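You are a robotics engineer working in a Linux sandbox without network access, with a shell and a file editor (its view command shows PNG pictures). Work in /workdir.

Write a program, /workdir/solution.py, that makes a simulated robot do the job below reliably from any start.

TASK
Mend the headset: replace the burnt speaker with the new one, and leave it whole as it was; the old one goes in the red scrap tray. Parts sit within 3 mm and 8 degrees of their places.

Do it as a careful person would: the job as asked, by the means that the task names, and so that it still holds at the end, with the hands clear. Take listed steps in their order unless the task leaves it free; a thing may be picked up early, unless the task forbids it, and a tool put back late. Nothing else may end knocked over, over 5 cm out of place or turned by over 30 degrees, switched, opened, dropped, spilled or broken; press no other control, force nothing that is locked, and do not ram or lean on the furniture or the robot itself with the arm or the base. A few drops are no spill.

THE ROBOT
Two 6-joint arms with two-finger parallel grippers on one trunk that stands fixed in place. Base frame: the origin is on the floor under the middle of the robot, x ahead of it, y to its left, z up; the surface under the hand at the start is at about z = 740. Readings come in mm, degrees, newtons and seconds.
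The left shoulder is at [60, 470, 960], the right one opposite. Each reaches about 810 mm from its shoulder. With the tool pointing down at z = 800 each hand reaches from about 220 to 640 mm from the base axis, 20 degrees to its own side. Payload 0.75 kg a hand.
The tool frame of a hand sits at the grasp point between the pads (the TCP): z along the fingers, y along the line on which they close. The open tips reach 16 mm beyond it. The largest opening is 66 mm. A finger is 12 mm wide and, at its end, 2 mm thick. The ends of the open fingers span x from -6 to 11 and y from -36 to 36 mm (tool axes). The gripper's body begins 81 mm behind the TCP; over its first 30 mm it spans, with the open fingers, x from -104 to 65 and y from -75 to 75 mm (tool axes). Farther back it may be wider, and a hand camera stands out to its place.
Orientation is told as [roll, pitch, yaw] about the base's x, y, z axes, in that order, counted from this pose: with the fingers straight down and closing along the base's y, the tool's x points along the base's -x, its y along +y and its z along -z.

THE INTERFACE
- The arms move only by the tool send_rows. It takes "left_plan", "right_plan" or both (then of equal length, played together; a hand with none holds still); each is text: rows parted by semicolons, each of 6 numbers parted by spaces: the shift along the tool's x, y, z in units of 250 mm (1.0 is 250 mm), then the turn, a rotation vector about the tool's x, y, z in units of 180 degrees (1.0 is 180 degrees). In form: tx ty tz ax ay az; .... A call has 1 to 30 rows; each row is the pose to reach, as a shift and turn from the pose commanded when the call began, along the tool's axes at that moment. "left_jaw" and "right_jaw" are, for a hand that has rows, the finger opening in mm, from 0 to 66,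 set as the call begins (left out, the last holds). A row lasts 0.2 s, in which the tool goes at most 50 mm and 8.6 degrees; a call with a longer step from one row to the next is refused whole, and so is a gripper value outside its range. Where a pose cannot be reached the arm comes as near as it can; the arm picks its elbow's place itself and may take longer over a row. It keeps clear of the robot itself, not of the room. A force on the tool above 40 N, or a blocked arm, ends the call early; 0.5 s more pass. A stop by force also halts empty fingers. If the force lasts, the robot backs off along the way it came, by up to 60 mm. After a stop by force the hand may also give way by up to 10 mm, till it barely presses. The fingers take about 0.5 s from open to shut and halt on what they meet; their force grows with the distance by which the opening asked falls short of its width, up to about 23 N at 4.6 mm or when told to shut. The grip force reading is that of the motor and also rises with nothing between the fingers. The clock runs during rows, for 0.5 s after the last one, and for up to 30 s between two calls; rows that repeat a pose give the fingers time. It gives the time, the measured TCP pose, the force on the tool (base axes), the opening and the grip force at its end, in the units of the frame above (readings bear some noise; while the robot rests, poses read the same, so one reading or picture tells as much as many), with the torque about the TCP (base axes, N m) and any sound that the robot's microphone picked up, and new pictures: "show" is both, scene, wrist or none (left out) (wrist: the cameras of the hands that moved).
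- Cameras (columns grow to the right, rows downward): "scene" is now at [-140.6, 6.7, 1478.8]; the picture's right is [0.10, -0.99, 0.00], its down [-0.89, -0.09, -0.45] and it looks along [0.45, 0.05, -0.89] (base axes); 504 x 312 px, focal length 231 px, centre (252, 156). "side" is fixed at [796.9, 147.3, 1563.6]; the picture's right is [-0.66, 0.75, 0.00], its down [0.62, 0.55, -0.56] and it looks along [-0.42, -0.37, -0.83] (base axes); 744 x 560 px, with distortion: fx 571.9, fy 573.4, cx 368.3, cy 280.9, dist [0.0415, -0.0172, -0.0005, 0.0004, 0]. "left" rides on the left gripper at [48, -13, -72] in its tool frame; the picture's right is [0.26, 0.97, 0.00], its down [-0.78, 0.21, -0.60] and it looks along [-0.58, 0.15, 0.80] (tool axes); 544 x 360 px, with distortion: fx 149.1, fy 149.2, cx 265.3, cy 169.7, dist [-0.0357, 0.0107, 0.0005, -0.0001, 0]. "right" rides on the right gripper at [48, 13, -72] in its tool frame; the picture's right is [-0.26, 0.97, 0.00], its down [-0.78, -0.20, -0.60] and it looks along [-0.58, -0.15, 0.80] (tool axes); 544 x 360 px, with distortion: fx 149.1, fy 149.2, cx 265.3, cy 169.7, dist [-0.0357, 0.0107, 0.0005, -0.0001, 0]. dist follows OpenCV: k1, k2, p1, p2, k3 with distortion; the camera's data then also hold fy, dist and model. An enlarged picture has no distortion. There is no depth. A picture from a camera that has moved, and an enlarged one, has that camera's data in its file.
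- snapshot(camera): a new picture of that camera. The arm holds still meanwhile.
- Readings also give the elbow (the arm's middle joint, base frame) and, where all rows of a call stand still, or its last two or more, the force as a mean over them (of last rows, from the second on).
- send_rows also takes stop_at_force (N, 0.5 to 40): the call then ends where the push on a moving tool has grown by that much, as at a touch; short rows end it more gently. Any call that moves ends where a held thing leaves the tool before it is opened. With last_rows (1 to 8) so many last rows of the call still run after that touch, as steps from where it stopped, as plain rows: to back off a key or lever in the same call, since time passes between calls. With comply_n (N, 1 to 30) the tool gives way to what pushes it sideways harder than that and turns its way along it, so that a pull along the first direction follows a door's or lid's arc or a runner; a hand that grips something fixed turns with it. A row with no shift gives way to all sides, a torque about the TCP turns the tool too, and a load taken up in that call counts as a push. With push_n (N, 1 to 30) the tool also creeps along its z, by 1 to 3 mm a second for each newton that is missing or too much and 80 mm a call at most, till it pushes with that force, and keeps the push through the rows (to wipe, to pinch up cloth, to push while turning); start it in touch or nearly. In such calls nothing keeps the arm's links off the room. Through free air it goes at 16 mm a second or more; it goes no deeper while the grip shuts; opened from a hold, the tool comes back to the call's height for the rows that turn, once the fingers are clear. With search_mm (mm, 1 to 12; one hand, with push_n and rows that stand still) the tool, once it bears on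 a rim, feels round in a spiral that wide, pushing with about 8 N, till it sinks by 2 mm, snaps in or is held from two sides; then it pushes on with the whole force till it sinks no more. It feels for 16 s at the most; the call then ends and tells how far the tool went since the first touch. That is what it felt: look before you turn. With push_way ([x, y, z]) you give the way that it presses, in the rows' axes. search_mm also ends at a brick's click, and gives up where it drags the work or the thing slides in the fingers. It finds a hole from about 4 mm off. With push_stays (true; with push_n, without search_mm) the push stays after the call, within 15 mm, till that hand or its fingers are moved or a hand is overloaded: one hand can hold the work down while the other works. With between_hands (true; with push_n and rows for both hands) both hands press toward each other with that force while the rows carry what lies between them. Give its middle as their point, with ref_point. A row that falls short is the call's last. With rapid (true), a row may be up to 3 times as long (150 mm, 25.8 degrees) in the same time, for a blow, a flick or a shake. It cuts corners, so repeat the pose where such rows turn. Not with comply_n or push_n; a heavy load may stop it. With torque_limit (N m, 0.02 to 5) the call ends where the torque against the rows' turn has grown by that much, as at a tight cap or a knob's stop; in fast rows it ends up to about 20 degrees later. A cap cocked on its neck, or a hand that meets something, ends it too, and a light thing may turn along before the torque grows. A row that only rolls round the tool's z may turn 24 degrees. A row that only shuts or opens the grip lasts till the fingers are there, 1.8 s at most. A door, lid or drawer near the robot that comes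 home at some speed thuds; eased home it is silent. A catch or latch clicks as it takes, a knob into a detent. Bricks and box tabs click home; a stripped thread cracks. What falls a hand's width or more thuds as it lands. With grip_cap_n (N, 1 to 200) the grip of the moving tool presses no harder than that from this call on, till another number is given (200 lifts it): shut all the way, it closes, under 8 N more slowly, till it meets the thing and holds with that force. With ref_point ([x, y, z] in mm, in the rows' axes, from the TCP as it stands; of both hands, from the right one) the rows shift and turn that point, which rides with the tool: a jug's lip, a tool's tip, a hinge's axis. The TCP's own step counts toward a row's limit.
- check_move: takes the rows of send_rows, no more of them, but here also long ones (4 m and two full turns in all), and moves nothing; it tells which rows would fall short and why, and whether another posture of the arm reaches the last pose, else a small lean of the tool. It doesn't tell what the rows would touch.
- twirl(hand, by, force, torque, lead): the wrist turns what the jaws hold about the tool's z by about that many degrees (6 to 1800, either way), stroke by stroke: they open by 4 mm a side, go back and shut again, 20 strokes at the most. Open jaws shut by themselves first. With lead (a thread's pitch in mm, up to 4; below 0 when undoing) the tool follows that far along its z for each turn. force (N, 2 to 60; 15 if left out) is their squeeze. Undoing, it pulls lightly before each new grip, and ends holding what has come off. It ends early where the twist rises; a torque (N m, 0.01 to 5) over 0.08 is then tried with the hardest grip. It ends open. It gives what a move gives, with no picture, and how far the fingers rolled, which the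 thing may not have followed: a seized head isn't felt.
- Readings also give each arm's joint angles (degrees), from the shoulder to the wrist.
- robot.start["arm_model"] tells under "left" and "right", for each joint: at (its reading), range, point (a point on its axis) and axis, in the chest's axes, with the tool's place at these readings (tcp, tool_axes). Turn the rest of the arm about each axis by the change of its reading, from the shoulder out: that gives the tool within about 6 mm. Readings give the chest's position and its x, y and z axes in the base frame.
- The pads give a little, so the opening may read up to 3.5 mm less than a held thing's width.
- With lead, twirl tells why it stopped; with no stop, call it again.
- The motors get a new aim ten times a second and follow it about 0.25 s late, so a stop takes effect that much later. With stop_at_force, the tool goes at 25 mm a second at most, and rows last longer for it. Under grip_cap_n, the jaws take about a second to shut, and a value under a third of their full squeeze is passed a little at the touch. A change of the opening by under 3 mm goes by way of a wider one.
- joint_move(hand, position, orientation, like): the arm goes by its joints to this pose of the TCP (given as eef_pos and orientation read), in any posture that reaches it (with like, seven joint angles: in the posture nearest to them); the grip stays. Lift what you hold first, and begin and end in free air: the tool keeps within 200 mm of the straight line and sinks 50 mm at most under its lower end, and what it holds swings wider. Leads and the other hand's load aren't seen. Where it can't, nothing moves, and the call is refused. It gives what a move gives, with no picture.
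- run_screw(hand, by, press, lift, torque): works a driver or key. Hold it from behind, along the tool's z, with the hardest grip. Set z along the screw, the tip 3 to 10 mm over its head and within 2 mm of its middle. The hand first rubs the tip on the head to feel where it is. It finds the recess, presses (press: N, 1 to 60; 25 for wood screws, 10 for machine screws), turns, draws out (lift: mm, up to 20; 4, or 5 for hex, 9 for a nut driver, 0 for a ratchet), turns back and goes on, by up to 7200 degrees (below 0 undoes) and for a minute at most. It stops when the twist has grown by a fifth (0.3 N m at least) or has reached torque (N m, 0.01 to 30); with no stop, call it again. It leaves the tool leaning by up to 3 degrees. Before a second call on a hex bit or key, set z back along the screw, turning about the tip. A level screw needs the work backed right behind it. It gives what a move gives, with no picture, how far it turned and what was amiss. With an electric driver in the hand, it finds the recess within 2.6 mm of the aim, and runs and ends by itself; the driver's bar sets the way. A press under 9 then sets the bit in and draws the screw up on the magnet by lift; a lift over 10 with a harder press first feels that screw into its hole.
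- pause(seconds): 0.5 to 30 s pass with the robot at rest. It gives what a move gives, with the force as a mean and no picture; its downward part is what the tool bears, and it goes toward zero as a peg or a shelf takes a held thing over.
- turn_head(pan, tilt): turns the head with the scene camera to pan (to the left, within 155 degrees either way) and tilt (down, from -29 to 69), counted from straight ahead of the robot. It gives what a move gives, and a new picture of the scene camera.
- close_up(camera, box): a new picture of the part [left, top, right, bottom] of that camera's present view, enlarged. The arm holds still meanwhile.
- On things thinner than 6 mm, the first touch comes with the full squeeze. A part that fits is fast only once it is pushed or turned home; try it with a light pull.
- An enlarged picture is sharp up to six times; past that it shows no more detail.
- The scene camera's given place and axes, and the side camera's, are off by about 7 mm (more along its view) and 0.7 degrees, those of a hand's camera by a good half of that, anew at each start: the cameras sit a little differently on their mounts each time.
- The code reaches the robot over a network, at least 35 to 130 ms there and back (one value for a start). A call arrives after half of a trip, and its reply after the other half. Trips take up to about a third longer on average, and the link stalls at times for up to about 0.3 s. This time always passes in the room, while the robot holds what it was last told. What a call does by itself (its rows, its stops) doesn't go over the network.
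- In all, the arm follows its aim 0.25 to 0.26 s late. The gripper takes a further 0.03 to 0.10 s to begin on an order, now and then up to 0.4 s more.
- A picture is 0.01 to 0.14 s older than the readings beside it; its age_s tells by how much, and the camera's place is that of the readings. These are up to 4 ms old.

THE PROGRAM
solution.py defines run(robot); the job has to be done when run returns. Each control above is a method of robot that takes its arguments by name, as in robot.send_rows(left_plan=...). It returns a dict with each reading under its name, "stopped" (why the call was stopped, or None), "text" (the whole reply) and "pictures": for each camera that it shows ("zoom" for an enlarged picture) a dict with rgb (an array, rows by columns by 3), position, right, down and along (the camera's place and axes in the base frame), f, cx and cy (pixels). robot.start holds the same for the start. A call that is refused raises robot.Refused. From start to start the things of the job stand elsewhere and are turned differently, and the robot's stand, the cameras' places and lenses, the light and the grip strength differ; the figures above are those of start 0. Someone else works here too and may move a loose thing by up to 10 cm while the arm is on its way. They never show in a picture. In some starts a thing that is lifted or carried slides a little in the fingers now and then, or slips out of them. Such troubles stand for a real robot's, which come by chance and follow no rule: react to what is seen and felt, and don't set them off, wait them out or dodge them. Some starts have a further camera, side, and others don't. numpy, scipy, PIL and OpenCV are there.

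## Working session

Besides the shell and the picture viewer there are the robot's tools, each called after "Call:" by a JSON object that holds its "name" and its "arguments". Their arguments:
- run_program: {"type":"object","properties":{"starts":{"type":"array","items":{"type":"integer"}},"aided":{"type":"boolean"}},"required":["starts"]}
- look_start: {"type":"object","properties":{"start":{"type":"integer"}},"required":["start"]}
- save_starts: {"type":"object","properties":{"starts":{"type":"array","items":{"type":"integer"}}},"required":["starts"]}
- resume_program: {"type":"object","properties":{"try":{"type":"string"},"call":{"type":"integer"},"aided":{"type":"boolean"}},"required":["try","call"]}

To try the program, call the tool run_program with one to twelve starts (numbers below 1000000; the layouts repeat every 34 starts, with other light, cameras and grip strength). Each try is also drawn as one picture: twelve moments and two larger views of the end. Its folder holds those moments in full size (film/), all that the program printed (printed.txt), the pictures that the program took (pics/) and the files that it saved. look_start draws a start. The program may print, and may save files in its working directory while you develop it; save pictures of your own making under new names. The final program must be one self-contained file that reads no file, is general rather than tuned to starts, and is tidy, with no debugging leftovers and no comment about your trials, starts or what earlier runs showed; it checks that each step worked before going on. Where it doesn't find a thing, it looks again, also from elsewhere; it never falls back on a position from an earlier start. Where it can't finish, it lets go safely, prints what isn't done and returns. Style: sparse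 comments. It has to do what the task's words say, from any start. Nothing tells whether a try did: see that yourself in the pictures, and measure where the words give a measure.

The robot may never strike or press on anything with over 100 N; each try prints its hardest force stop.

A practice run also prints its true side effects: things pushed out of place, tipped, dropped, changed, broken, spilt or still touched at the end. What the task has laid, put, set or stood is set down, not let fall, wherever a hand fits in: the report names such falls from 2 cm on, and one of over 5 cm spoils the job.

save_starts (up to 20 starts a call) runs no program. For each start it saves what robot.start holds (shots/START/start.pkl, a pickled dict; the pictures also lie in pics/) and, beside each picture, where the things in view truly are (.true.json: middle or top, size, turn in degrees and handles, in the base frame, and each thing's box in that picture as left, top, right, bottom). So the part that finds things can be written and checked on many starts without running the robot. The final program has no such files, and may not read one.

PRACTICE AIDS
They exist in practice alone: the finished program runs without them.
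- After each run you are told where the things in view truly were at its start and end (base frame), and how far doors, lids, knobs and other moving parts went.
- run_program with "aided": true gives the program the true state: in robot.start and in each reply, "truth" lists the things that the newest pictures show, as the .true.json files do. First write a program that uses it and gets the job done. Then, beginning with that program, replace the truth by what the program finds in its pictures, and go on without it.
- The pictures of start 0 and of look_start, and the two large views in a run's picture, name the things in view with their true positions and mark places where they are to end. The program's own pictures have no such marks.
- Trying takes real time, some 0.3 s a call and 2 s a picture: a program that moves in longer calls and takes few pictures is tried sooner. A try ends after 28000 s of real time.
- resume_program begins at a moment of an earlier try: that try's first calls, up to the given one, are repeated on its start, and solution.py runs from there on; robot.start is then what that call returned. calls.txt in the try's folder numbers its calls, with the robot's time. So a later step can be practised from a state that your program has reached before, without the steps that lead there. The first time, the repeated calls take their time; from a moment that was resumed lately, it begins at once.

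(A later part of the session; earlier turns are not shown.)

```bash
cd /workdir && wc -l src/*.py && cat src/a_base.py src/b_board.py
```

```text
  257 src/a_base.py
  119 src/b_board.py
  256 src/c_hand.py
  177 src/d_parts.py
  100 src/e_plan.py
  649 src/f_job.py
 1558 total
"""Mend a headset: open the dead cup, swap its speaker and build the cup up again.

All places are in the board's frame (mm): the origin lies under the middle of the dead cup, x points to the
headband and z is the height over the floor. The hand cameras tell where the fingers truly are in that frame.
"""
import collections
import copy
import itertools

import cv2
import numpy as np
from scipy.ndimage import gaussian_filter1d
from scipy.spatial.transform import Rotation

UP = np.array([0., 0., 1.])
DOWN = np.diag([-1., 1., -1.])
BOARD_Z = 751.
TABLE_Z = 740.
BOARD_RGB = np.array([90., 129., 150.])
Pose = collections.namedtuple('Pose', 'p R')
HERE = Pose(np.zeros(3), np.eye(3))


class Trouble(Exception):
    pass


# ---------------------------------------------------------------- geometry

def vec(*v):
    return np.array(v, float)


def norm(v):
    return float(np.linalg.norm(v))


def unit(v):
    return v / (np.linalg.norm(v, axis=-1, keepdims=True) + 1e-12)


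def rot(degrees):
    return cv2.Rodrigues(np.radians(np.asarray(degrees, float)))[0]


def rotvec(R):
    return Rotation.from_matrix(R).as_rotvec(degrees=True)


def heading(angle):
    return vec(np.cos(np.radians(angle)), np.sin(np.radians(angle)), 0)


def bearing(v):
    return float(np.degrees(np.arctan2(v[1], v[0])))


def wrap(angle, period=360.):
    return (angle + period / 2) % period - period / 2


def angle_between(a, b):
    return float(np.degrees(np.arctan2(norm(np.cross(a, b)), a @ b)))


def swing(a, b):
    """The least rotation that takes direction a to direction b."""
    return rot(unit(np.cross(a, b)) * angle_between(a, b))


def level(R):
    """The tilt that this orientation has, and the yaw that is left."""
    tilt = swing(UP, R[:, 2])
    return tilt, bearing((tilt.T @ R)[:, 0])


def compose(a, b):
    return Pose(a.p + a.R @ b.p, a.R @ b.R)


def inverse(a):
    return Pose(-a.R.T @ a.p, a.R.T)


def shifted(pose, step):
    return Pose(pose.p + pose.R @ step, pose.R)


def tool(yaw, lean=0.):
    """Fingers down, the camera looking toward yaw, the tips leaning that way by lean."""
    return rot([0, 0, yaw]) @ rot([0, -lean, 0]) @ DOWN


def orthonormal(M):
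    u, _, v = np.linalg.svd(np.asarray(M, float))
    return u @ v


def jacobian(fun, x, step=1e-3):
    r = fun(x)
    return r, np.stack([(fun(x + d) - r) / step for d in np.eye(len(x)) * step], -1)


def robust_fit(fun, x, mean, info, scale, sigma=1., rounds=5):
    """Gauss-Newton with Cauchy weights and a Gaussian prior; gives the estimate and its information."""
    for _ in range(rounds):
        r, J = jacobian(fun, x)
        w = 1 / (1 + (r / scale) ** 2) / sigma ** 2
        H = J.T * w @ J + info
        x = x - np.linalg.solve(H, J.T * w @ r + info @ (x - mean))
    return x, H


# ---------------------------------------------------------------- pictures

class View:
    """A picture with its camera; p and R place the camera in whatever frame is in use."""

    def __init__(self, pic, gain=None):
        rgb = np.asarray(pic['rgb'])[..., :3].astype(np.float32)
        if gain is None:
            board = rgb[is_board(rgb)]
            gain = BOARD_RGB / np.median(board, 0) if len(board) > 2000 else np.ones(3)
        self.gain, self.rgb = gain, rgb * np.float32(gain)
        self.size = vec(self.rgb.shape[1], self.rgb.shape[0])
        self.f = vec(pic['f'], pic.get('fy', pic['f']))
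        self.c = vec(pic['cx'], pic['cy'])
        self.dist = np.array(pic.get('dist', np.zeros(5)), float)
        self.p = np.array(pic['position'], float)
        self.R = orthonormal(np.transpose([pic['right'], pic['down'], pic['along']]))
        self.free = np.ones(self.rgb.shape[:2], np.float32)
        self.blurred = {}

    def tones(self, blur):
        if blur not in self.blurred:
            self.blurred[blur] = np.log((cv2.GaussianBlur(self.rgb, (0, 0), blur) if blur else self.rgb) + 20)
        return self.blurred[blur]

    def scale(self, P):
        """Pixels per millimetre there."""
        return self.f[0] / max((P - self.p) @ self.R[:, 2], 30)

    def at(self, p, R):
        other = copy.copy(self)
        other.p, other.R = p, R
        return other

    def within(self, pose):
        return self.at(pose.R.T @ (self.p - pose.p), pose.R.T @ self.R)

    def pixel(self, c):
        depth = np.maximum(c[..., 2], np.hypot(c[..., 0], c[..., 1]) / 3 + 1e-6)
        x, y = c[..., 0] / depth, c[..., 1] / depth
        k1, k2, p1, p2, k3 = self.dist
        r = x * x + y * y
        g = 1 + r * (k1 + r * (k2 + r * k3))
        u = x * g + 2 * p1 * x * y + p2 * (r + 2 * x * x)
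        v = y * g + p1 * (r + 2 * y * y) + 2 * p2 * x * y
        return np.stack([u, v], -1) * self.f + self.c

    def project(self, P):
        return self.pixel((P - self.p) @ self.R)

    def rays(self, uv):
        K = np.array([[self.f[0], 0, self.c[0]], [0, self.f[1], self.c[1]], [0, 0, 1]])
        xy = cv2.undistortPoints(np.array(uv, float).reshape(-1, 1, 2), K, self.dist).reshape(-1, 2)
        return unit(np.c_[xy, np.ones(len(xy))] @ self.R.T)

    def on_plane(self, uv, z):
        d = self.rays(uv)
        return self.p + d * ((z - self.p[2]) / d[:, 2])[:, None]

    def shows(self, uv):
        return (sample(self.free, uv) > .99) & (uv > 3).all(-1) & (uv < self.size - 4).all(-1)

    def box(self, P):
        """The part of the picture to enlarge for these points."""
        uv = self.project(P)
        half = np.clip(((np.ptp(uv, axis=0) / 2 + 3) / self.size).max(), 1 / 12, .5) * self.size
        middle = np.clip((uv.min(0) + uv.max(0)) / 2, half, self.size - half)
        return [int(round(v)) for v in np.r_[middle - half, middle + half]]

    def cover(self, points, margin=2):
        """Mark the outline of these points as hidden."""
        hull = cv2.convexHull(self.project(points).round().astype(np.int32))
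        cv2.fillConvexPoly(self.free, hull, 0)
        cv2.polylines(self.free, [hull], True, 0, 2 * margin + 1)

    def normals(self, edges):
        uv = self.project(edges[:, 0])
        along = self.project(edges[:, 0] + .1 * edges[:, 1]) - uv
        out = self.project(edges[:, 0] + .1 * edges[:, 2]) - uv
        n = unit(np.c_[along[:, 1], -along[:, 0]])
        return uv, n * np.where((n * out).sum(1) < 0, -1, 1)[:, None]


def sample(image, uv):
    xy = np.asarray(uv, np.float32).reshape(-1, 2)
    grid = np.resize(xy, (len(xy) // 1024 + 1, min(len(xy) + 1, 1024), 2))
    out = cv2.remap(image, grid, None, cv2.INTER_LINEAR, borderMode=cv2.BORDER_REPLICATE)
    return out.reshape((-1,) + image.shape[2:])[:len(xy)].reshape(np.shape(uv)[:-1] + image.shape[2:])


def contrast(drop, tints):
    """A drop in colour along each edge's tint; without a tint any change counts."""
    return np.where(tints.any(-1), (drop * tints).sum(-1), np.sqrt((drop * drop).mean(-1)))


def find_steps(image, uv, n, span, blur=1., tints=None):
    """Where the image drops most along each normal, and by how much."""
    t = np.arange(-span - 3 * blur, span + 3 * blur + .01, .5)
    across = np.c_[-n[:, 1], n[:, 0]]
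    line = uv[:, None] + n[:, None] * t[None, :, None]
    profile = sum(sample(image, line + k * across[:, None]) for k in (-1, 0, 1)) / 3
    drop = -gaussian_filter1d(profile, 2 * blur, axis=1, order=1, mode='nearest') * 5 * blur
    if tints is not None:
        drop = contrast(drop, tints[:, None])
    peak = np.zeros_like(drop)
    peak[:, 1:-1] = drop[:, 1:-1] * ((drop[:, 1:-1] >= drop[:, :-2]) & (drop[:, 1:-1] > drop[:, 2:]))
    peak = peak.clip(0) * (abs(t) <= span)
    k = (peak * np.exp(-.5 * (t / span) ** 2)).argmax(1).clip(1, len(t) - 2)
    i = np.arange(len(k))
    a, b, c = drop[i, k - 1], drop[i, k], drop[i, k + 1]
    shift = t[k] + (.25 * (a - c) / np.minimum(a - 2 * b + c, -1e-6)).clip(-.5, .5)
    return uv + n * shift[:, None], peak[i, k]


# Edges are arrays [point, direction along, direction out of the side where the image is higher].

def segment(a, b, out, count):
    a, b = vec(*a), vec(*b)
    t = (np.arange(count)[:, None] + .5) / count
    return np.stack(np.broadcast_arrays(a + (b - a) * t, unit(b - a), vec(*out)), 1)


def rectangle(middle, size, yaw, counts, sign=1):
    R, parts = rot([0, 0, yaw]), []
    for k, count in enumerate(counts):
        out, along = R[:, k], R[:, 1 - k] * (size[1 - k] / 2 - 2)
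        for s in (-1, 1):
            mid = vec(*middle) + s * out * size[k] / 2
            parts.append(segment(mid - along, mid + along, sign * s * out, count))
    return np.concatenate(parts)


def circle(middle, radius, count, sign=1):
    a = np.arange(count) * 2 * np.pi / count
    u = np.c_[np.cos(a), np.sin(a), 0 * a]
    return np.stack([u * radius + middle, np.cross(UP, u), sign * u], 1)


def blueness(rgb):
    return rgb[..., 2] - rgb[..., 0]


def is_board(rgb):
    return (blueness(rgb) > .22 * rgb[..., 2]) & (rgb[..., 2] > 40) & (rgb[..., 1] > rgb[..., 0])


# ---------------------------------------------------------------- the board

BOARD_MIDDLE = vec(29, -18, BOARD_Z)
BOARD_SIZE = vec(290, 600)
LABEL = vec(-65.94, -1.29, BOARD_Z + .2)
RACK = vec(134.4, 116.3, 763.3)
OTHER_CUP = vec(0, -138, 0)
FLAT_EDGES = np.concatenate([rectangle(BOARD_MIDDLE, BOARD_SIZE, 0, (100, 50)),
                             rectangle(LABEL, (17.5, 63), 1.92, (20, 6), -1)])
# Things that stand in the way are upright cylinders: x, y, radius and top.
HEADSET = np.array([(0, 0, 50, 760), (0, -138, 50, 795), (48, 0, 12, 772), (48, -138, 12, 772)]
                   + [(x, -69 + s * y, 16, 793) for s in (-1, 1)
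                      for x, y in ((76, 69), (96, 68), (116, 62), (134, 52), (149, 38), (159, 21), (163, 0))], float)
RACK_BLOCKS = np.array([(RACK[0], RACK[1] + y, 13, RACK[2]) for y in range(-60, 61, 10)])


def hidden(P, eye, blocks):
    """Which of these points the cylinders hide from the eye."""
    P = P[:, None]
    sight = (eye - P)[..., :2] * ((blocks[:, 3] - P[..., 2]) / (eye[2] - P[..., 2])).clip(0)[..., None]
    away = blocks[:, :2] - P[..., :2]
    t = ((away * sight).sum(-1) / ((sight * sight).sum(-1) + 1e-6)).clip(0, 1)
    return (np.linalg.norm(away - sight * t[..., None], axis=-1) < blocks[:, 2] + 2).any(1)


def board_edges(view, blocks):
    """The edges in sight: those of the board and its label, and the outline of the rack."""
    rack = rectangle(RACK, (22.6, 143.6), 0, (24, 4))
    facing = ((view.p - rack[:, 0]) * rack[:, 2]).sum(1) > 0
    rack[facing, 0] += .5 * rack[facing, 2] + UP * (BOARD_Z - RACK[2])
    return [edges[~hidden(edges[:, 0], view.p, things) & view.shows(view.project(edges[:, 0]))]
            for edges, things in ((FLAT_EDGES, np.r_[blocks, RACK_BLOCKS]), (rack, blocks))]


def match_board(view, blocks, span):
    """Pair the board's edges with the picture: their points, where they were seen, and the normals."""
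    found = []
    for edges, is_rack in zip(board_edges(view, blocks), (False, True)):
        uv, n = view.normals(edges)
        seen, drop = find_steps(view.rgb[..., 0].copy() if is_rack else blueness(view.rgb), uv, n, span)
        inside, outside = sample(view.rgb, seen - 3 * n), sample(view.rgb, seen + 3 * n)
        ok = (drop > 12) & view.shows(seen)
        if is_rack:
            ok &= (inside[:, 0] > 80) & (inside[:, 2] < 1.15 * inside[:, 0]) & is_board(outside)
        else:
            ok &= is_board(inside) & (blueness(outside) < .5 * blueness(inside))
        found.append((edges[ok, 0], seen[ok], n[ok]))
    return [np.concatenate(part) for part in zip(*found)]


def fit_board(place, blocks, x, mean, info, spans):
    """Fit x so that the view place(x) shows the board; gives x, its information and how many edges agree."""
    for span in spans:
        P, seen, n = match_board(place(x), blocks, span)
        if len(P) < 12:
            return mean, info, 0

        def miss(y):
            return ((place(y).project(P) - seen) * n).sum(1)
        x, H = robust_fit(miss, x, mean, info, span / 5, max(.8, span / 3), 4)
    return x, H, int((abs(miss(x)) < .6).sum())


def search_board(place, blocks, mean, cov):
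    """Like fit_board, from a poor guess."""
    view = place(mean)
    image = cv2.GaussianBlur(is_board(view.rgb).astype(np.float32), (0, 0), 3)
    edges = board_edges(view, blocks)[0][::2]
    if len(edges) < 6:
        return mean, np.linalg.inv(cov), 0
    uv, n = view.normals(edges)
    _, J = jacobian(lambda y: place(y).project(edges[:, 0]), mean)
    steps = np.random.default_rng(0).multivariate_normal(0 * mean, cov, 2500)
    steps[0] = 0
    uv = uv + np.einsum('pij,tj->tpi', J, steps)
    score = ((sample(image, uv - 5 * n) - sample(image, uv + 5 * n)) * view.shows(uv)).sum(1)
    fits = [fit_board(place, blocks, mean + steps[k], mean, np.linalg.inv(cov), (14, 9, 5, 3, 2))
            for k in np.argsort(-score)[:5]]
    return max(fits, key=lambda fit: fit[2])


def overhead(view, middle, half, z, scale=1.):
    """The plane at height z as seen from above, where it is seen, and the place of each of its pixels."""
    xs, ys = (np.arange(-h, h, 1 / scale) + m for h, m in zip(half, middle))
    P = np.stack(np.broadcast_arrays(xs[:, None], ys[None], z), -1)
    uv = view.project(P)
    return sample(view.rgb, uv), view.shows(uv), P


def find_board(view):
    """The board's frame in the robot's, and the head's view in the board's frame; or None."""
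    rgb, seen, P = overhead(view, (450, 0), (450, 700), BOARD_Z, .5)
    blue = cv2.morphologyEx((is_board(rgb) & seen).astype(np.uint8), cv2.MORPH_OPEN, np.ones((3, 3)))
    for bridge in (1, 9, 17, 29):
        joined = cv2.morphologyEx(blue, cv2.MORPH_CLOSE, np.ones((bridge, bridge)))
        _, labels, stats, _ = cv2.connectedComponentsWithStats(joined)
        if len(stats) < 2:
            return None
        inside = labels == 1 + stats[1:, cv2.CC_STAT_AREA].argmax()
        middle, size, yaw = cv2.minAreaRect(P[inside][:, :2].astype(np.float32))
        if abs(np.sort(size) - BOARD_SIZE).max() > 60:
            continue
        fits = []
        for turn in (0, 180):
            R0 = rot([0, 0, yaw + turn + 90 * (size[0] > size[1])])
            p0 = vec(*middle, BOARD_Z) - R0 @ BOARD_MIDDLE

            def place(x):
                R = rot([0, 0, x[2]]) @ R0
                return view.at(R.T @ (view.p + x[3:6] - p0 - vec(x[0], x[1], 0)), R.T @ rot(x[6:]) @ view.R)
            doubt = vec(15, 15, 2, 5, 5, 5, .5, .5, .5)
            x, _, agree = search_board(place, HEADSET, np.zeros(9), np.diag(doubt ** 2))
            fits.append((agree, p0 + vec(x[0], x[1], 0), rot([0, 0, x[2]]) @ R0, place(x)))
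        agree, origin, axes, placed = max(fits, key=lambda fit: fit[0])
        if agree > 120:
            return Pose(origin, axes), placed
    return None
```

```bash
cd /workdir && cat src/c_hand.py src/d_parts.py
```

```text
# ---------------------------------------------------------------- the arms

JOINTS = [0, 1, 3, 4, 5, 6]
SAG = vec(0, 1.27, .43, 0, .04, .03)
PLAY = vec(.12, .93, .38, .12, .17, .1)
STILL = vec(.04, .05, .1, .12, .12, .15)
STIFFNESS = vec(43, 265, 227, 78, 37, 10.4)
TIP = vec(4.2, 0, 16)
WRIST = 216.
FINGER = [np.array(hull, float) for hull in (
    [(4.9, 0, 0), (-4.9, 0, 0), (4.9, 2, 0), (-4.9, 2, 0), (15, 26, -53), (16, 5, -54), (-25, 5, -56), (-24, 26, -54)],
    [(15, 6, -52), (15, 24, -53), (21, 5, -61), (23, 27, -61), (23, 6, -68), (23, 27, -70), (-28, 5, -59),
     (-23, 14, -103)],
    [(17, 11, -73), (17, 23, -65), (-23, 11, -72), (24, 5, -93), (7, 39, -93), (-25, 4, -96), (-25, 4, -59)])]


def on_finger(points, side, gap):
    return np.array(points, float) * (1, side, 1) + (0, side * gap / 2, 0)


def finger_edges(gap, camera_y):
    parts = []
    for s in (-1, 1):
        a, b, c, d, e = on_finger([(5.31, 2.91, -2), (8.94, 10.7, -20), (4.88, 0, 0), (-4.85, 0, 0), (-12, 1.9, -20)],
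                                  s, gap)
        parts.append(segment(a, b, (1, s, .3), 20))
        if gap / 2 - s * camera_y > 8:
            parts += [segment(c, d, (0, -s, 0), 12)[2:-2], segment(d, e, (0, -s, 0), 20)[2:]]
    return np.concatenate(parts)


class Hand:
    """An arm with soft, sticky joints. Its poses are those of the point between the fingertips."""

    def __init__(self, robot, side):
        self.robot, self.side = robot, side
        start = robot.start
        model = start['arm_model'][side]
        self.zero = np.array(model['at'])[JOINTS]
        self.points = np.array(model['point'])[JOINTS] + start['chest position']
        self.axes = unit(np.array(model['axis'])[JOINTS])
        self.limits = np.array(model['range'])[JOINTS]
        self.tcp = np.array(model['tcp']) + start['chest position'], orthonormal(np.transpose(model['tool_axes']))
        self.board = HERE
        self.error = np.zeros(9)
        self.cov = np.diag(vec(1.5, 1.5, 2.5, 2.5, 3, 2.5, 10, 10, 6) ** 2)
        # A joint rests at its command plus its sag, less its play in the way it last moved.
        self.sag = SAG
        self.heard, self.out, self.known = '', True, False
        self.read(start)
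        p, R, _ = self.chain(self.q)
        self.lens = View(start['pictures'][side])
        self.told = R.T @ (self.lens.p - p), R.T @ self.lens.R
        self.mount, self.gain = (self.told[0] - TIP, self.told[1]), self.lens.gain
        self.command = self.landed = self.q_seen = self.q

    def chain(self, q):
        R, t, axes, points = np.eye(3), np.zeros(3), [], []
        for axis, point, angle in zip(self.axes, self.points, q - self.zero):
            axes.append(R @ axis)
            points.append(R @ point + t)
            turn = rot(axis * angle)
            t, R = t + R @ (point - turn @ point), R @ turn
        p = R @ self.tcp[0] + t
        J = np.r_[np.radians(np.cross(axes, p - np.array(points))).T, np.transpose(axes)]
        return p, R @ self.tcp[1], J

    def read(self, reply):
        self.reply = reply
        self.gap = reply[self.side + '_finger_gap']
        self.heard += ' '.join(line for line in reply.get('text', '').split('\n') if line.startswith('heard'))
        q = np.array(reply[self.side + '_joint angles'])[JOINTS]
        R = Rotation.from_euler('xyz', reply[self.side + '_orientation'], degrees=True).as_matrix() @ DOWN
        self.sense(q, reply[self.side + '_eef_pos'], R)

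    def sense(self, q, p, R):
        p0, R0, J = self.chain(q)
        self.q = q + np.linalg.solve(J.T @ J + 1e-3 * np.eye(6), J.T @ np.r_[p - p0, rotvec(R @ R0.T)])

    def pose(self, q=None, error=None):
        error = self.error if error is None else error
        p, R, _ = self.chain((self.q if q is None else q) + error[:6])
        origin, axes = self.board
        return Pose(axes.T @ (p + R @ TIP + error[6:] - origin), axes.T @ R)

    def shoulder(self):
        origin, axes = self.board
        return axes.T @ (self.points[1] - origin)

    def solve(self, p, R):
        """The joint readings at which the fingertips are there, or None."""
        origin, axes = self.board
        R = axes @ R
        p = axes @ p + origin - self.error[6:] - R @ TIP
        for q in (self.q + self.error[:6], vec(*self.zero[:5], 0)):
            for _ in range(40):
                p0, R0, J = self.chain(q)
                miss = np.r_[p - p0, rotvec(R @ R0.T)]
                if abs(miss).max() < 1e-3:
                    q = wrap(q - self.error[:6])
                    if (q > self.limits[:, 0] + 3).all() and (q < self.limits[:, 1] - 3).all() and q[2] > 17:
                        return q
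                    break
                step = np.linalg.solve(J.T @ J + 1e-4 * np.eye(6), J.T @ miss)
                q = q + step * min(1, 15 / abs(step).max())
                q[2] = max(q[2], 13 + self.error[2])
        return None

    def drive(self, command):
        p, R, _ = self.chain(command)
        angles = Rotation.from_matrix(R @ DOWN).as_euler('xyz', degrees=True)
        try:
            reply = self.robot.joint_move(hand=self.side, position=p.tolist(), orientation=angles.tolist(),
                                          like=np.insert(command, 2, 0).tolist())
        except self.robot.Refused:
            p0, R0, _ = self.chain(self.command)
            row = np.r_[R0.T @ (p - p0) / 250, rotvec(R0.T @ R) / 180]
            count = int(max(norm(row[:3]) / .1, norm(row[3:]) / .04)) + 1
            if count > 30:
                raise Trouble('the %s arm finds no way' % self.side)
            reply = self.rows(np.outer(np.arange(1, count + 1) / count, row))
        self.read(reply)
        self.command, self.landed = self.q - self.sag if reply['stopped'] else command, self.q

    def rows(self, rows, **options):
        options[self.side + '_plan'] = '; '.join(' '.join('%.6f' % v for v in row) for row in rows)
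        return self.robot.send_rows(**options)

    def grip(self, gap, force=None, rows=4):
        options = {self.side + '_jaw': float(np.clip(gap, 0, 66))}
        if force:
            options['grip_cap_n'] = force
        self.read(self.rows(np.zeros((rows, 6)), **options))

    def go(self, p, R, force=None, straight=False):
        """Move the fingertips there, leading each joint by its lag.

        With a force (on the fingertips, upward) the joints' yield to it is made up for; without, the lag is learnt.
        A straight move first takes up the joints' play.
        """
        q = self.solve(p, R)
        if q is None:
            raise Trouble('the %s arm cannot reach %s' % (self.side, p.round()))
        start = self.q
        way = np.sign(q - start) * (abs(q - start) > STILL)
        lead = way * PLAY - self.sag
        if force:
            J = self.chain(q + self.error[:6])[2]
            lead = lead - J[2] * force * np.degrees(1) ** 2 / 1000 / STIFFNESS
        if straight and abs(start + lead - self.command)[:3].max() > .6:
            self.drive(start + lead - .2 * way * PLAY)
        self.drive(q + lead)
        if force is None and not self.reply['stopped'] and abs(q - start).max() < 8:
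            self.sag = self.sag + .15 * (self.q - q).clip(-.5, .5) * (abs(self.q - start) > .2)
        return self.pose().p - p

    def glide(self, step):
        """Shift the command but keep its turn, since a new turn jolts the fingertips by a millimetre or two."""
        command = self.command
        p, R = self.pose(command).p + step, self.chain(command)[1]
        for _ in range(4):
            _, R0, J = self.chain(command)
            miss = np.r_[self.board.R @ (p - self.pose(command).p), rotvec(R @ R0.T)]
            command = command + np.linalg.solve(J, miss)
        self.drive(command)

    def slant(self, p):
        """A way up from this place along which every joint keeps its direction, and so follows without play."""
        outward = unit((p - self.shoulder()) * (1, 1, 0))
        return UP + .25 * outward + .25 * np.cross(UP, outward)

    def picture(self, box=None):
        """A picture in the frame of the fingertips."""
        if box is None:
            reply = self.robot.snapshot(camera=self.side)
        else:
            reply = self.robot.close_up(camera=self.side, box=[int(round(v)) for v in box])
        view = View(reply['pictures'][self.side]) if box is None else View(reply['pictures']['zoom'], self.gain)
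        self.gain = view.gain
        R = view.R @ self.told[1].T
        self.sense(self.q, view.p - R @ self.told[0], R)
        view.p, view.R = self.mount
        for side in (-1, 1):
            for hull in FINGER:
                view.cover(on_finger(hull, side, self.gap))
        if box is None:
            view.free[int(.88 * view.size[1]):] = 0
        return view

    def calibrate(self):
        """Find the camera's place from the outline of the fingers."""
        middle = self.lens.at(*self.mount).project(vec(0, 0, -8))
        shots = []
        for gap in (18, 40, 66):
            self.grip(gap)
            shots.append((self.picture(np.r_[middle - (105, 65), middle + (105, 75)]), self.gap))
        p0, R0 = self.mount
        grid = np.stack(np.meshgrid(*[np.arange(-16, 16.1, 1.6)] * 3), -1).reshape(-1, 3)
        score = 0
        for view, gap in shots:
            dark = cv2.GaussianBlur(-np.log(view.rgb.max(2) + 20), (0, 0), 3)
            edges = finger_edges(gap, p0[1])[::2]
            n = view.normals(edges)[1]
            uv = view.project(edges[None, :, 0] - grid[:, None])
            score = score + (sample(dark, uv - 4 * n) - sample(dark, uv + 4 * n)).clip(-1, .6).sum(1)
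        x = np.r_[grid[score.argmax()], 0, 0, 0]
        for span in (8, 5, 3, 2):
            pairs = []
            for view, gap in shots:
                edges = finger_edges(gap, p0[1] + x[1])
                uv, n = view.at(p0 + x[:3], rot(x[3:]) @ R0).normals(edges)
                seen, drop = find_steps(-view.rgb.mean(2), uv, n, span)
                ok = (drop > 12) & (uv > 3).all(1) & (uv < view.size - 4).all(1)
                pairs.append((view, edges[ok, 0], seen[ok], n[ok]))

            def miss(y):
                return np.concatenate([((view.at(p0 + y[:3], rot(y[3:]) @ R0).project(P) - seen) * n).sum(1)
                                       for view, P, seen, n in pairs])
            x, _ = robust_fit(miss, x, 0 * x, np.diag(vec(8, 8, 8, .35, .35, .35) ** -2), span / 4)
        self.mount = p0 + x[:3], rot(x[3:]) @ R0
        return (abs(miss(x)) < .6).sum() > 150

    def in_board(self, view, error=None):
        p, R = self.pose(error=error)
        return view.at(p + R @ self.mount[0], R @ self.mount[1])

    def look(self, blocks, load=None):
        """Take a picture and correct the hand's pose by the board in it; gives the view in the board's frame."""
        view = self.picture()
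        if load is not None:
            view.cover(load)
        way = abs(self.q - self.q_seen)
        drift = np.r_[.05 + .1 * np.minimum(way, 1) + .008 * way, [.15 + .02 * way[:3].max()] * 3]
        self.cov, self.q_seen = self.cov + np.diag(drift ** 2), self.q.copy()

        def place(x):
            return self.in_board(view, x)

        def share(x, H, agree):
            return agree / max(sum(map(len, board_edges(place(x), blocks))), 50 if self.known else 170)
        found = fit_board(place, blocks, self.error, self.error, np.linalg.inv(self.cov), (7, 4, 2.5, 2))
        if share(*found) < .65 or not self.known:
            wide = self.cov + np.diag(vec(.3, .3, .5, .5, .5, .5, 1, 1, 1) ** 2)
            other = search_board(place, blocks, self.error, wide)
            if other[2] > found[2] + 5:
                found = other
        self.agree = share(*found)
        if self.agree > (.45 if self.known else .6):
            self.error, self.cov, self.known = found[0], np.linalg.inv(found[1]), True
        return place(self.error)

    def zoom(self, P):
        """An enlarged picture of these points, in the board's frame."""
        return self.in_board(self.picture(self.in_board(self.lens).box(P)))


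# ---------------------------------------------------------------- the look of the parts

ANY, DARK, RED, ORANGE, BLUE = (0, 0, 0), (0, 0, -1), (1, -1, 0), (1, 0, -1), (0, -2, 2)
SPOKES = circle(0, 1, 72)[:, 0]
CORNERS = 23. * np.array([(1, 1, 0), (-1, 1, 0), (-1, -1, 0), (1, -1, 0)])
RACK_HOLES = np.outer((-60, -20, 20, 60), (0, 1, 0))
GRILLE = np.array([n * heading(90 + 360 * k / n) for n in (6, 12, 18) for k in range(n)])
PIN_GRIP = 6.
Solid = collections.namedtuple('Solid', 'profile tint hollow', defaults=(ANY, False))
Lines = collections.namedtuple('Lines', 'edges tint', defaults=(ANY,))
Circles = collections.namedtuple('Circles', 'radius z middles tint', defaults=(np.zeros((1, 3)), ANY))

# A shape lists turned solids (corners r, z about the part's middle) and circles on them, the upper ones first.
ARC = SPOKES[:19:2, :2]
CUSHION = np.r_[(ARC ** .64 * (8.15, 14) + (35.85, -1))[2:], ARC ** .72 * (-8.15, 13) + (35.85, 0), [(43.8, 4)]]
PAD = [Solid(CUSHION, ANY, True),
       Solid(np.concatenate([CUSHION] + [ARC ** .5 * (s, -12.5) + (35.85, -.5) for s in (-8.15, 8.15)]), ANY, True)]
PAD_ON_CUP = [Solid(np.r_[CUSHION, [(27.5, .5)]], ANY, True)]
SCREEN = [Solid([(27.5, 3.5), (27.5, -3.3)], RED)]
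GASKET = [Solid([(23, 3.5), (22.9, -3.6), (16.5, 2.5), (16.5, 3.4)], ORANGE, True)]
SPEAKER = [Circles(7.55, 6.6), Circles(17.4, 7), Solid([(18.2, 6.55), (20, 5.3), (19.9, -.9)])]
PIN, HELD_PIN = ([Circles(3.82, z + 9.4), Solid([(3.85, z + 9.4), (4.45, z + 8.6), (4.42, z + .5)]),
                  Solid([(1.95, z + .5), (1.9, z - 7.9), (1, z - 9.35)])] for z in (0, -PIN_GRIP))
PLATE = [Circles(1.33, 6, GRILLE), Solid([(25.25, 5.75), (25.5, -3.4)]), Circles(3, -3.45, CORNERS),
         Solid([(39.05, -3.75), (39.05, -5.6)], BLUE)]
RACK_TOP = [Circles(3.15, 0, RACK_HOLES), Circles(2.35, -1.2, RACK_HOLES, DARK),
            Lines(rectangle((0, 0, 0), (22, 142), 0, (100, 12)))]
CUP = [Circles(2.25, -.3, CORNERS), Circles(27.6, -.1), Circles(41.1, .1), Solid([(41.1, 0), (42.8, -6.5)], DARK)]


def silhouette(solid, view):
    """The outline of a solid, seen in its own frame; it is then covered in the view."""
    profile = np.array(solid.profile, float)
    sight = profile @ (1, 1j) - (SPOKES @ view.p + 1j * view.p[2])[:, None]
    angle = np.angle(sight / sight.mean(1, keepdims=True)) * np.sign(view.p[2] - profile[:, 1].mean())
    edges, outlines = [], []
    for sign, corner in ((1, angle.argmax(1)), (-1, angle.argmin(1)))[:1 + solid.hollow]:
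        line = (SPOKES * profile[corner, :1] + UP * profile[corner, 1:])[np.arange(-1, len(SPOKES))]
        uv = view.project(line)
        way = np.r_[0, np.linalg.norm(np.diff(uv, axis=0), axis=1).cumsum()]
        count = int(np.clip(way[-1] / 5, 12, 80))
        at = (np.arange(count) + .5) * way[-1] / count
        P, ahead = (np.transpose([np.interp(at + d, way, c) for c in line.T]) for d in (0, .01))
        edges.append(np.stack([P, unit(ahead - P), sign * unit(P * (1, 1, 0))], 1)[view.shows(view.project(P))])
        outlines.append(uv.round().astype(np.int32))
    cv2.fillPoly(view.free, outlines, 0)
    cv2.polylines(view.free, outlines, True, 0, 2)
    return np.concatenate(edges)


def trace(shape, view, pose, front=()):
    """The edges of a part that the parts in front leave in view (in its own frame), their tints and pieces."""
    free = view.free.copy()
    for pieces, at in list(front) + [(shape, pose)]:
        found, local = [], view.within(at)
        local.free = free
        for number, piece in enumerate(pieces):
            if isinstance(piece, Solid):
                edges = silhouette(piece, local)
            elif isinstance(piece, Lines):
                edges = piece.edges[local.shows(local.project(piece.edges[:, 0]))]
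            else:
                count = int(np.clip(piece.radius * view.scale(at.p) * 1.2, 6, 72))
                edges = np.tile(circle(UP * piece.z, piece.radius, count), (len(piece.middles), 1, 1))
                edges[:, 0] += np.repeat(piece.middles, count, 0)
                edges = edges[local.shows(local.project(edges[:, 0]))]
            found.append((edges, np.tile(vec(*piece.tint), (len(edges), 1)), np.full(len(edges), number)))
    return [np.concatenate(part) for part in zip(*found)]


def moved(pose, x):
    return Pose(pose.p + x[:3], rot(x[3:]) @ pose.R)


def scan(shape, view, pose, steps, grain, front=()):
    """How well the picture matches the part after each of these small moves."""
    edges, tints, _ = trace(shape, view, pose, front)
    if len(edges) < 10:
        return np.zeros(len(steps))
    keep = np.linspace(0, len(edges) - 1, min(len(edges), 120)).astype(int)
    n = view.within(pose).normals(edges[keep])[1]
    uv, J = jacobian(lambda x: view.within(moved(pose, x)).project(edges[keep, 0]), np.zeros(6))
    uv = uv + np.moveaxis(J @ steps.T, -1, 0)
    blur = max(.7, .4 * grain * view.scale(pose.p))
    image = view.tones(round(blur * 2) / 2)
    drop = contrast(sample(image, uv - 1.3 * blur * n) - sample(image, uv + 1.3 * blur * n), tints[keep])
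    return (np.tanh(drop / .25) * view.shows(uv)).sum(1) / max(len(keep), 30)


def settle(shape, view, pose, doubt, x, front=()):
    """Fit a part to the picture from the move x on; gives its pose and the share of its edges that were found."""
    info, scale = np.diag(doubt ** -2), view.scale(pose.p)
    for span in np.maximum(vec(1.6, 1, .6, .4) * scale, 1.5):
        edges, tints, _ = trace(shape, view, moved(pose, x), front)
        if len(edges) < 15:
            return pose, 0.
        uv, n = view.within(moved(pose, x)).normals(edges)
        seen, drop = find_steps(view.tones(0), uv, n, span, max(1, span / 6), tints)
        ok = (drop > .06) & view.shows(seen)
        if ok.sum() < 8:
            return pose, 0.

        def miss(y):
            return ((view.within(moved(pose, y)).project(edges[ok, 0]) - seen[ok]) * n[ok]).sum(1)
        x, _ = robust_fit(miss, x, 0 * x, info, span / 3, max(.5, span / 5) * np.sqrt(ok.sum() / 20), 3)
    return moved(pose, x), (abs(miss(x)) < max(.8, .25 * scale)).sum() / len(edges)


def grid(reach, grain):
    axes = [np.linspace(-r, r, 2 * int(round(r / g)) + 1) * (r > g / 2) for r, g in zip(reach, grain)]
    return np.stack(np.meshgrid(*axes), -1).reshape(-1, len(reach))


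def peaks(steps, score, count, apart):
    for _ in range(count):
        best = steps[score.argmax()]
        yield best
        score = np.where(np.linalg.norm(steps - best, axis=1) < apart, -1, score)


def fit(shape, view, pose, doubt, front=(), grain=None):
    """Like settle, from a guess that is off by up to twice the doubt (mm and degrees)."""
    doubt = vec(*doubt)
    side = max(1., doubt[:2].max() / 3)
    steps = grid(2 * doubt, grain or (side, side, 4, 90, 90, 4))
    score = scan(shape, view, pose, steps, side, front) - .005 * ((steps / doubt) ** 2).sum(1)
    fits = []
    for x in peaks(steps, score, 3, 2.5 * side):
        fits.append(settle(shape, view, pose, doubt, x, front))
        if fits[-1][1] > .85:
            break
    return max(fits, key=lambda result: result[1])


def ground(P):
    return np.where((abs(P[..., :2] - BOARD_MIDDLE[:2]) < BOARD_SIZE / 2).all(-1), BOARD_Z, TABLE_Z)


def resting(P, height):
    """The ways in which a part may lie there: flat, or tipped over the board's edge."""
    yield Pose(vec(P[0], P[1], ground(P) + height / 2), np.eye(3))
    out = abs(P[:2] - BOARD_MIDDLE[:2]) - BOARD_SIZE / 2
    if -20 < out.max() < 35:
        k = out.argmax()
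        axis = np.cross(UP, np.eye(3)[k] * np.sign(P[k] - BOARD_MIDDLE[k]))
        for tilt in (18, 38):
            yield Pose(vec(P[0], P[1], TABLE_Z + height / 2 + tilt / 6), rot(axis * tilt))


def search(shape, view, poses):
    """Where the picture may show the part, within 20 mm of these poses, with the share of its edges found there."""
    steps, found = grid((20, 20, 0, 0, 0, 0), (2.5,) * 6), []
    for pose in poses:
        if view.shows(view.project(pose.p)) and view.scale(pose.p) > .45:
            score = scan(shape, view, pose, steps, 2.5)
            found.append((score.max(), moved(pose, steps[score.argmax()])))
    found.sort(key=lambda result: -result[0])
    return [fit(shape, view, pose, (2.5, 2.5, 3, 8, 8, .1)) for _, pose in found[:14]]


def find_tray(view, middle, half):
    """The middle of the tray's floor and how sure that is."""
    rgb, seen, P = overhead(view, middle, np.add(half, 50), BOARD_Z + 9, .5)
    votes = np.where(rgb[..., 0] > 1.7 * rgb[..., 1:].max(-1) + 25, 1, -1) * seen.astype(np.float32)
    offsets, best = grid((66, 66), (2, 2)), (0, None)
    for yaw in range(0, 90, 10):
        square = abs(offsets @ rot([0, 0, yaw])[:2, :2]).max(1).reshape(67, 67)
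        kernel = ((square < 44) * 1. - ((square > 48) & (square < 58))).astype(np.float32)
        score = cv2.filter2D(votes, -1, kernel / abs(kernel).sum(), borderType=cv2.BORDER_CONSTANT)
        if score.max() > best[0]:
            best = score.max(), P.reshape(-1, 3)[score.argmax()]
    if best[0] < .4:
        return None, 0
    floor = ground(best[1]) + 4
    return view.on_plane(view.project(best[1]), floor + 5)[0] - 5 * UP, best[0]
```

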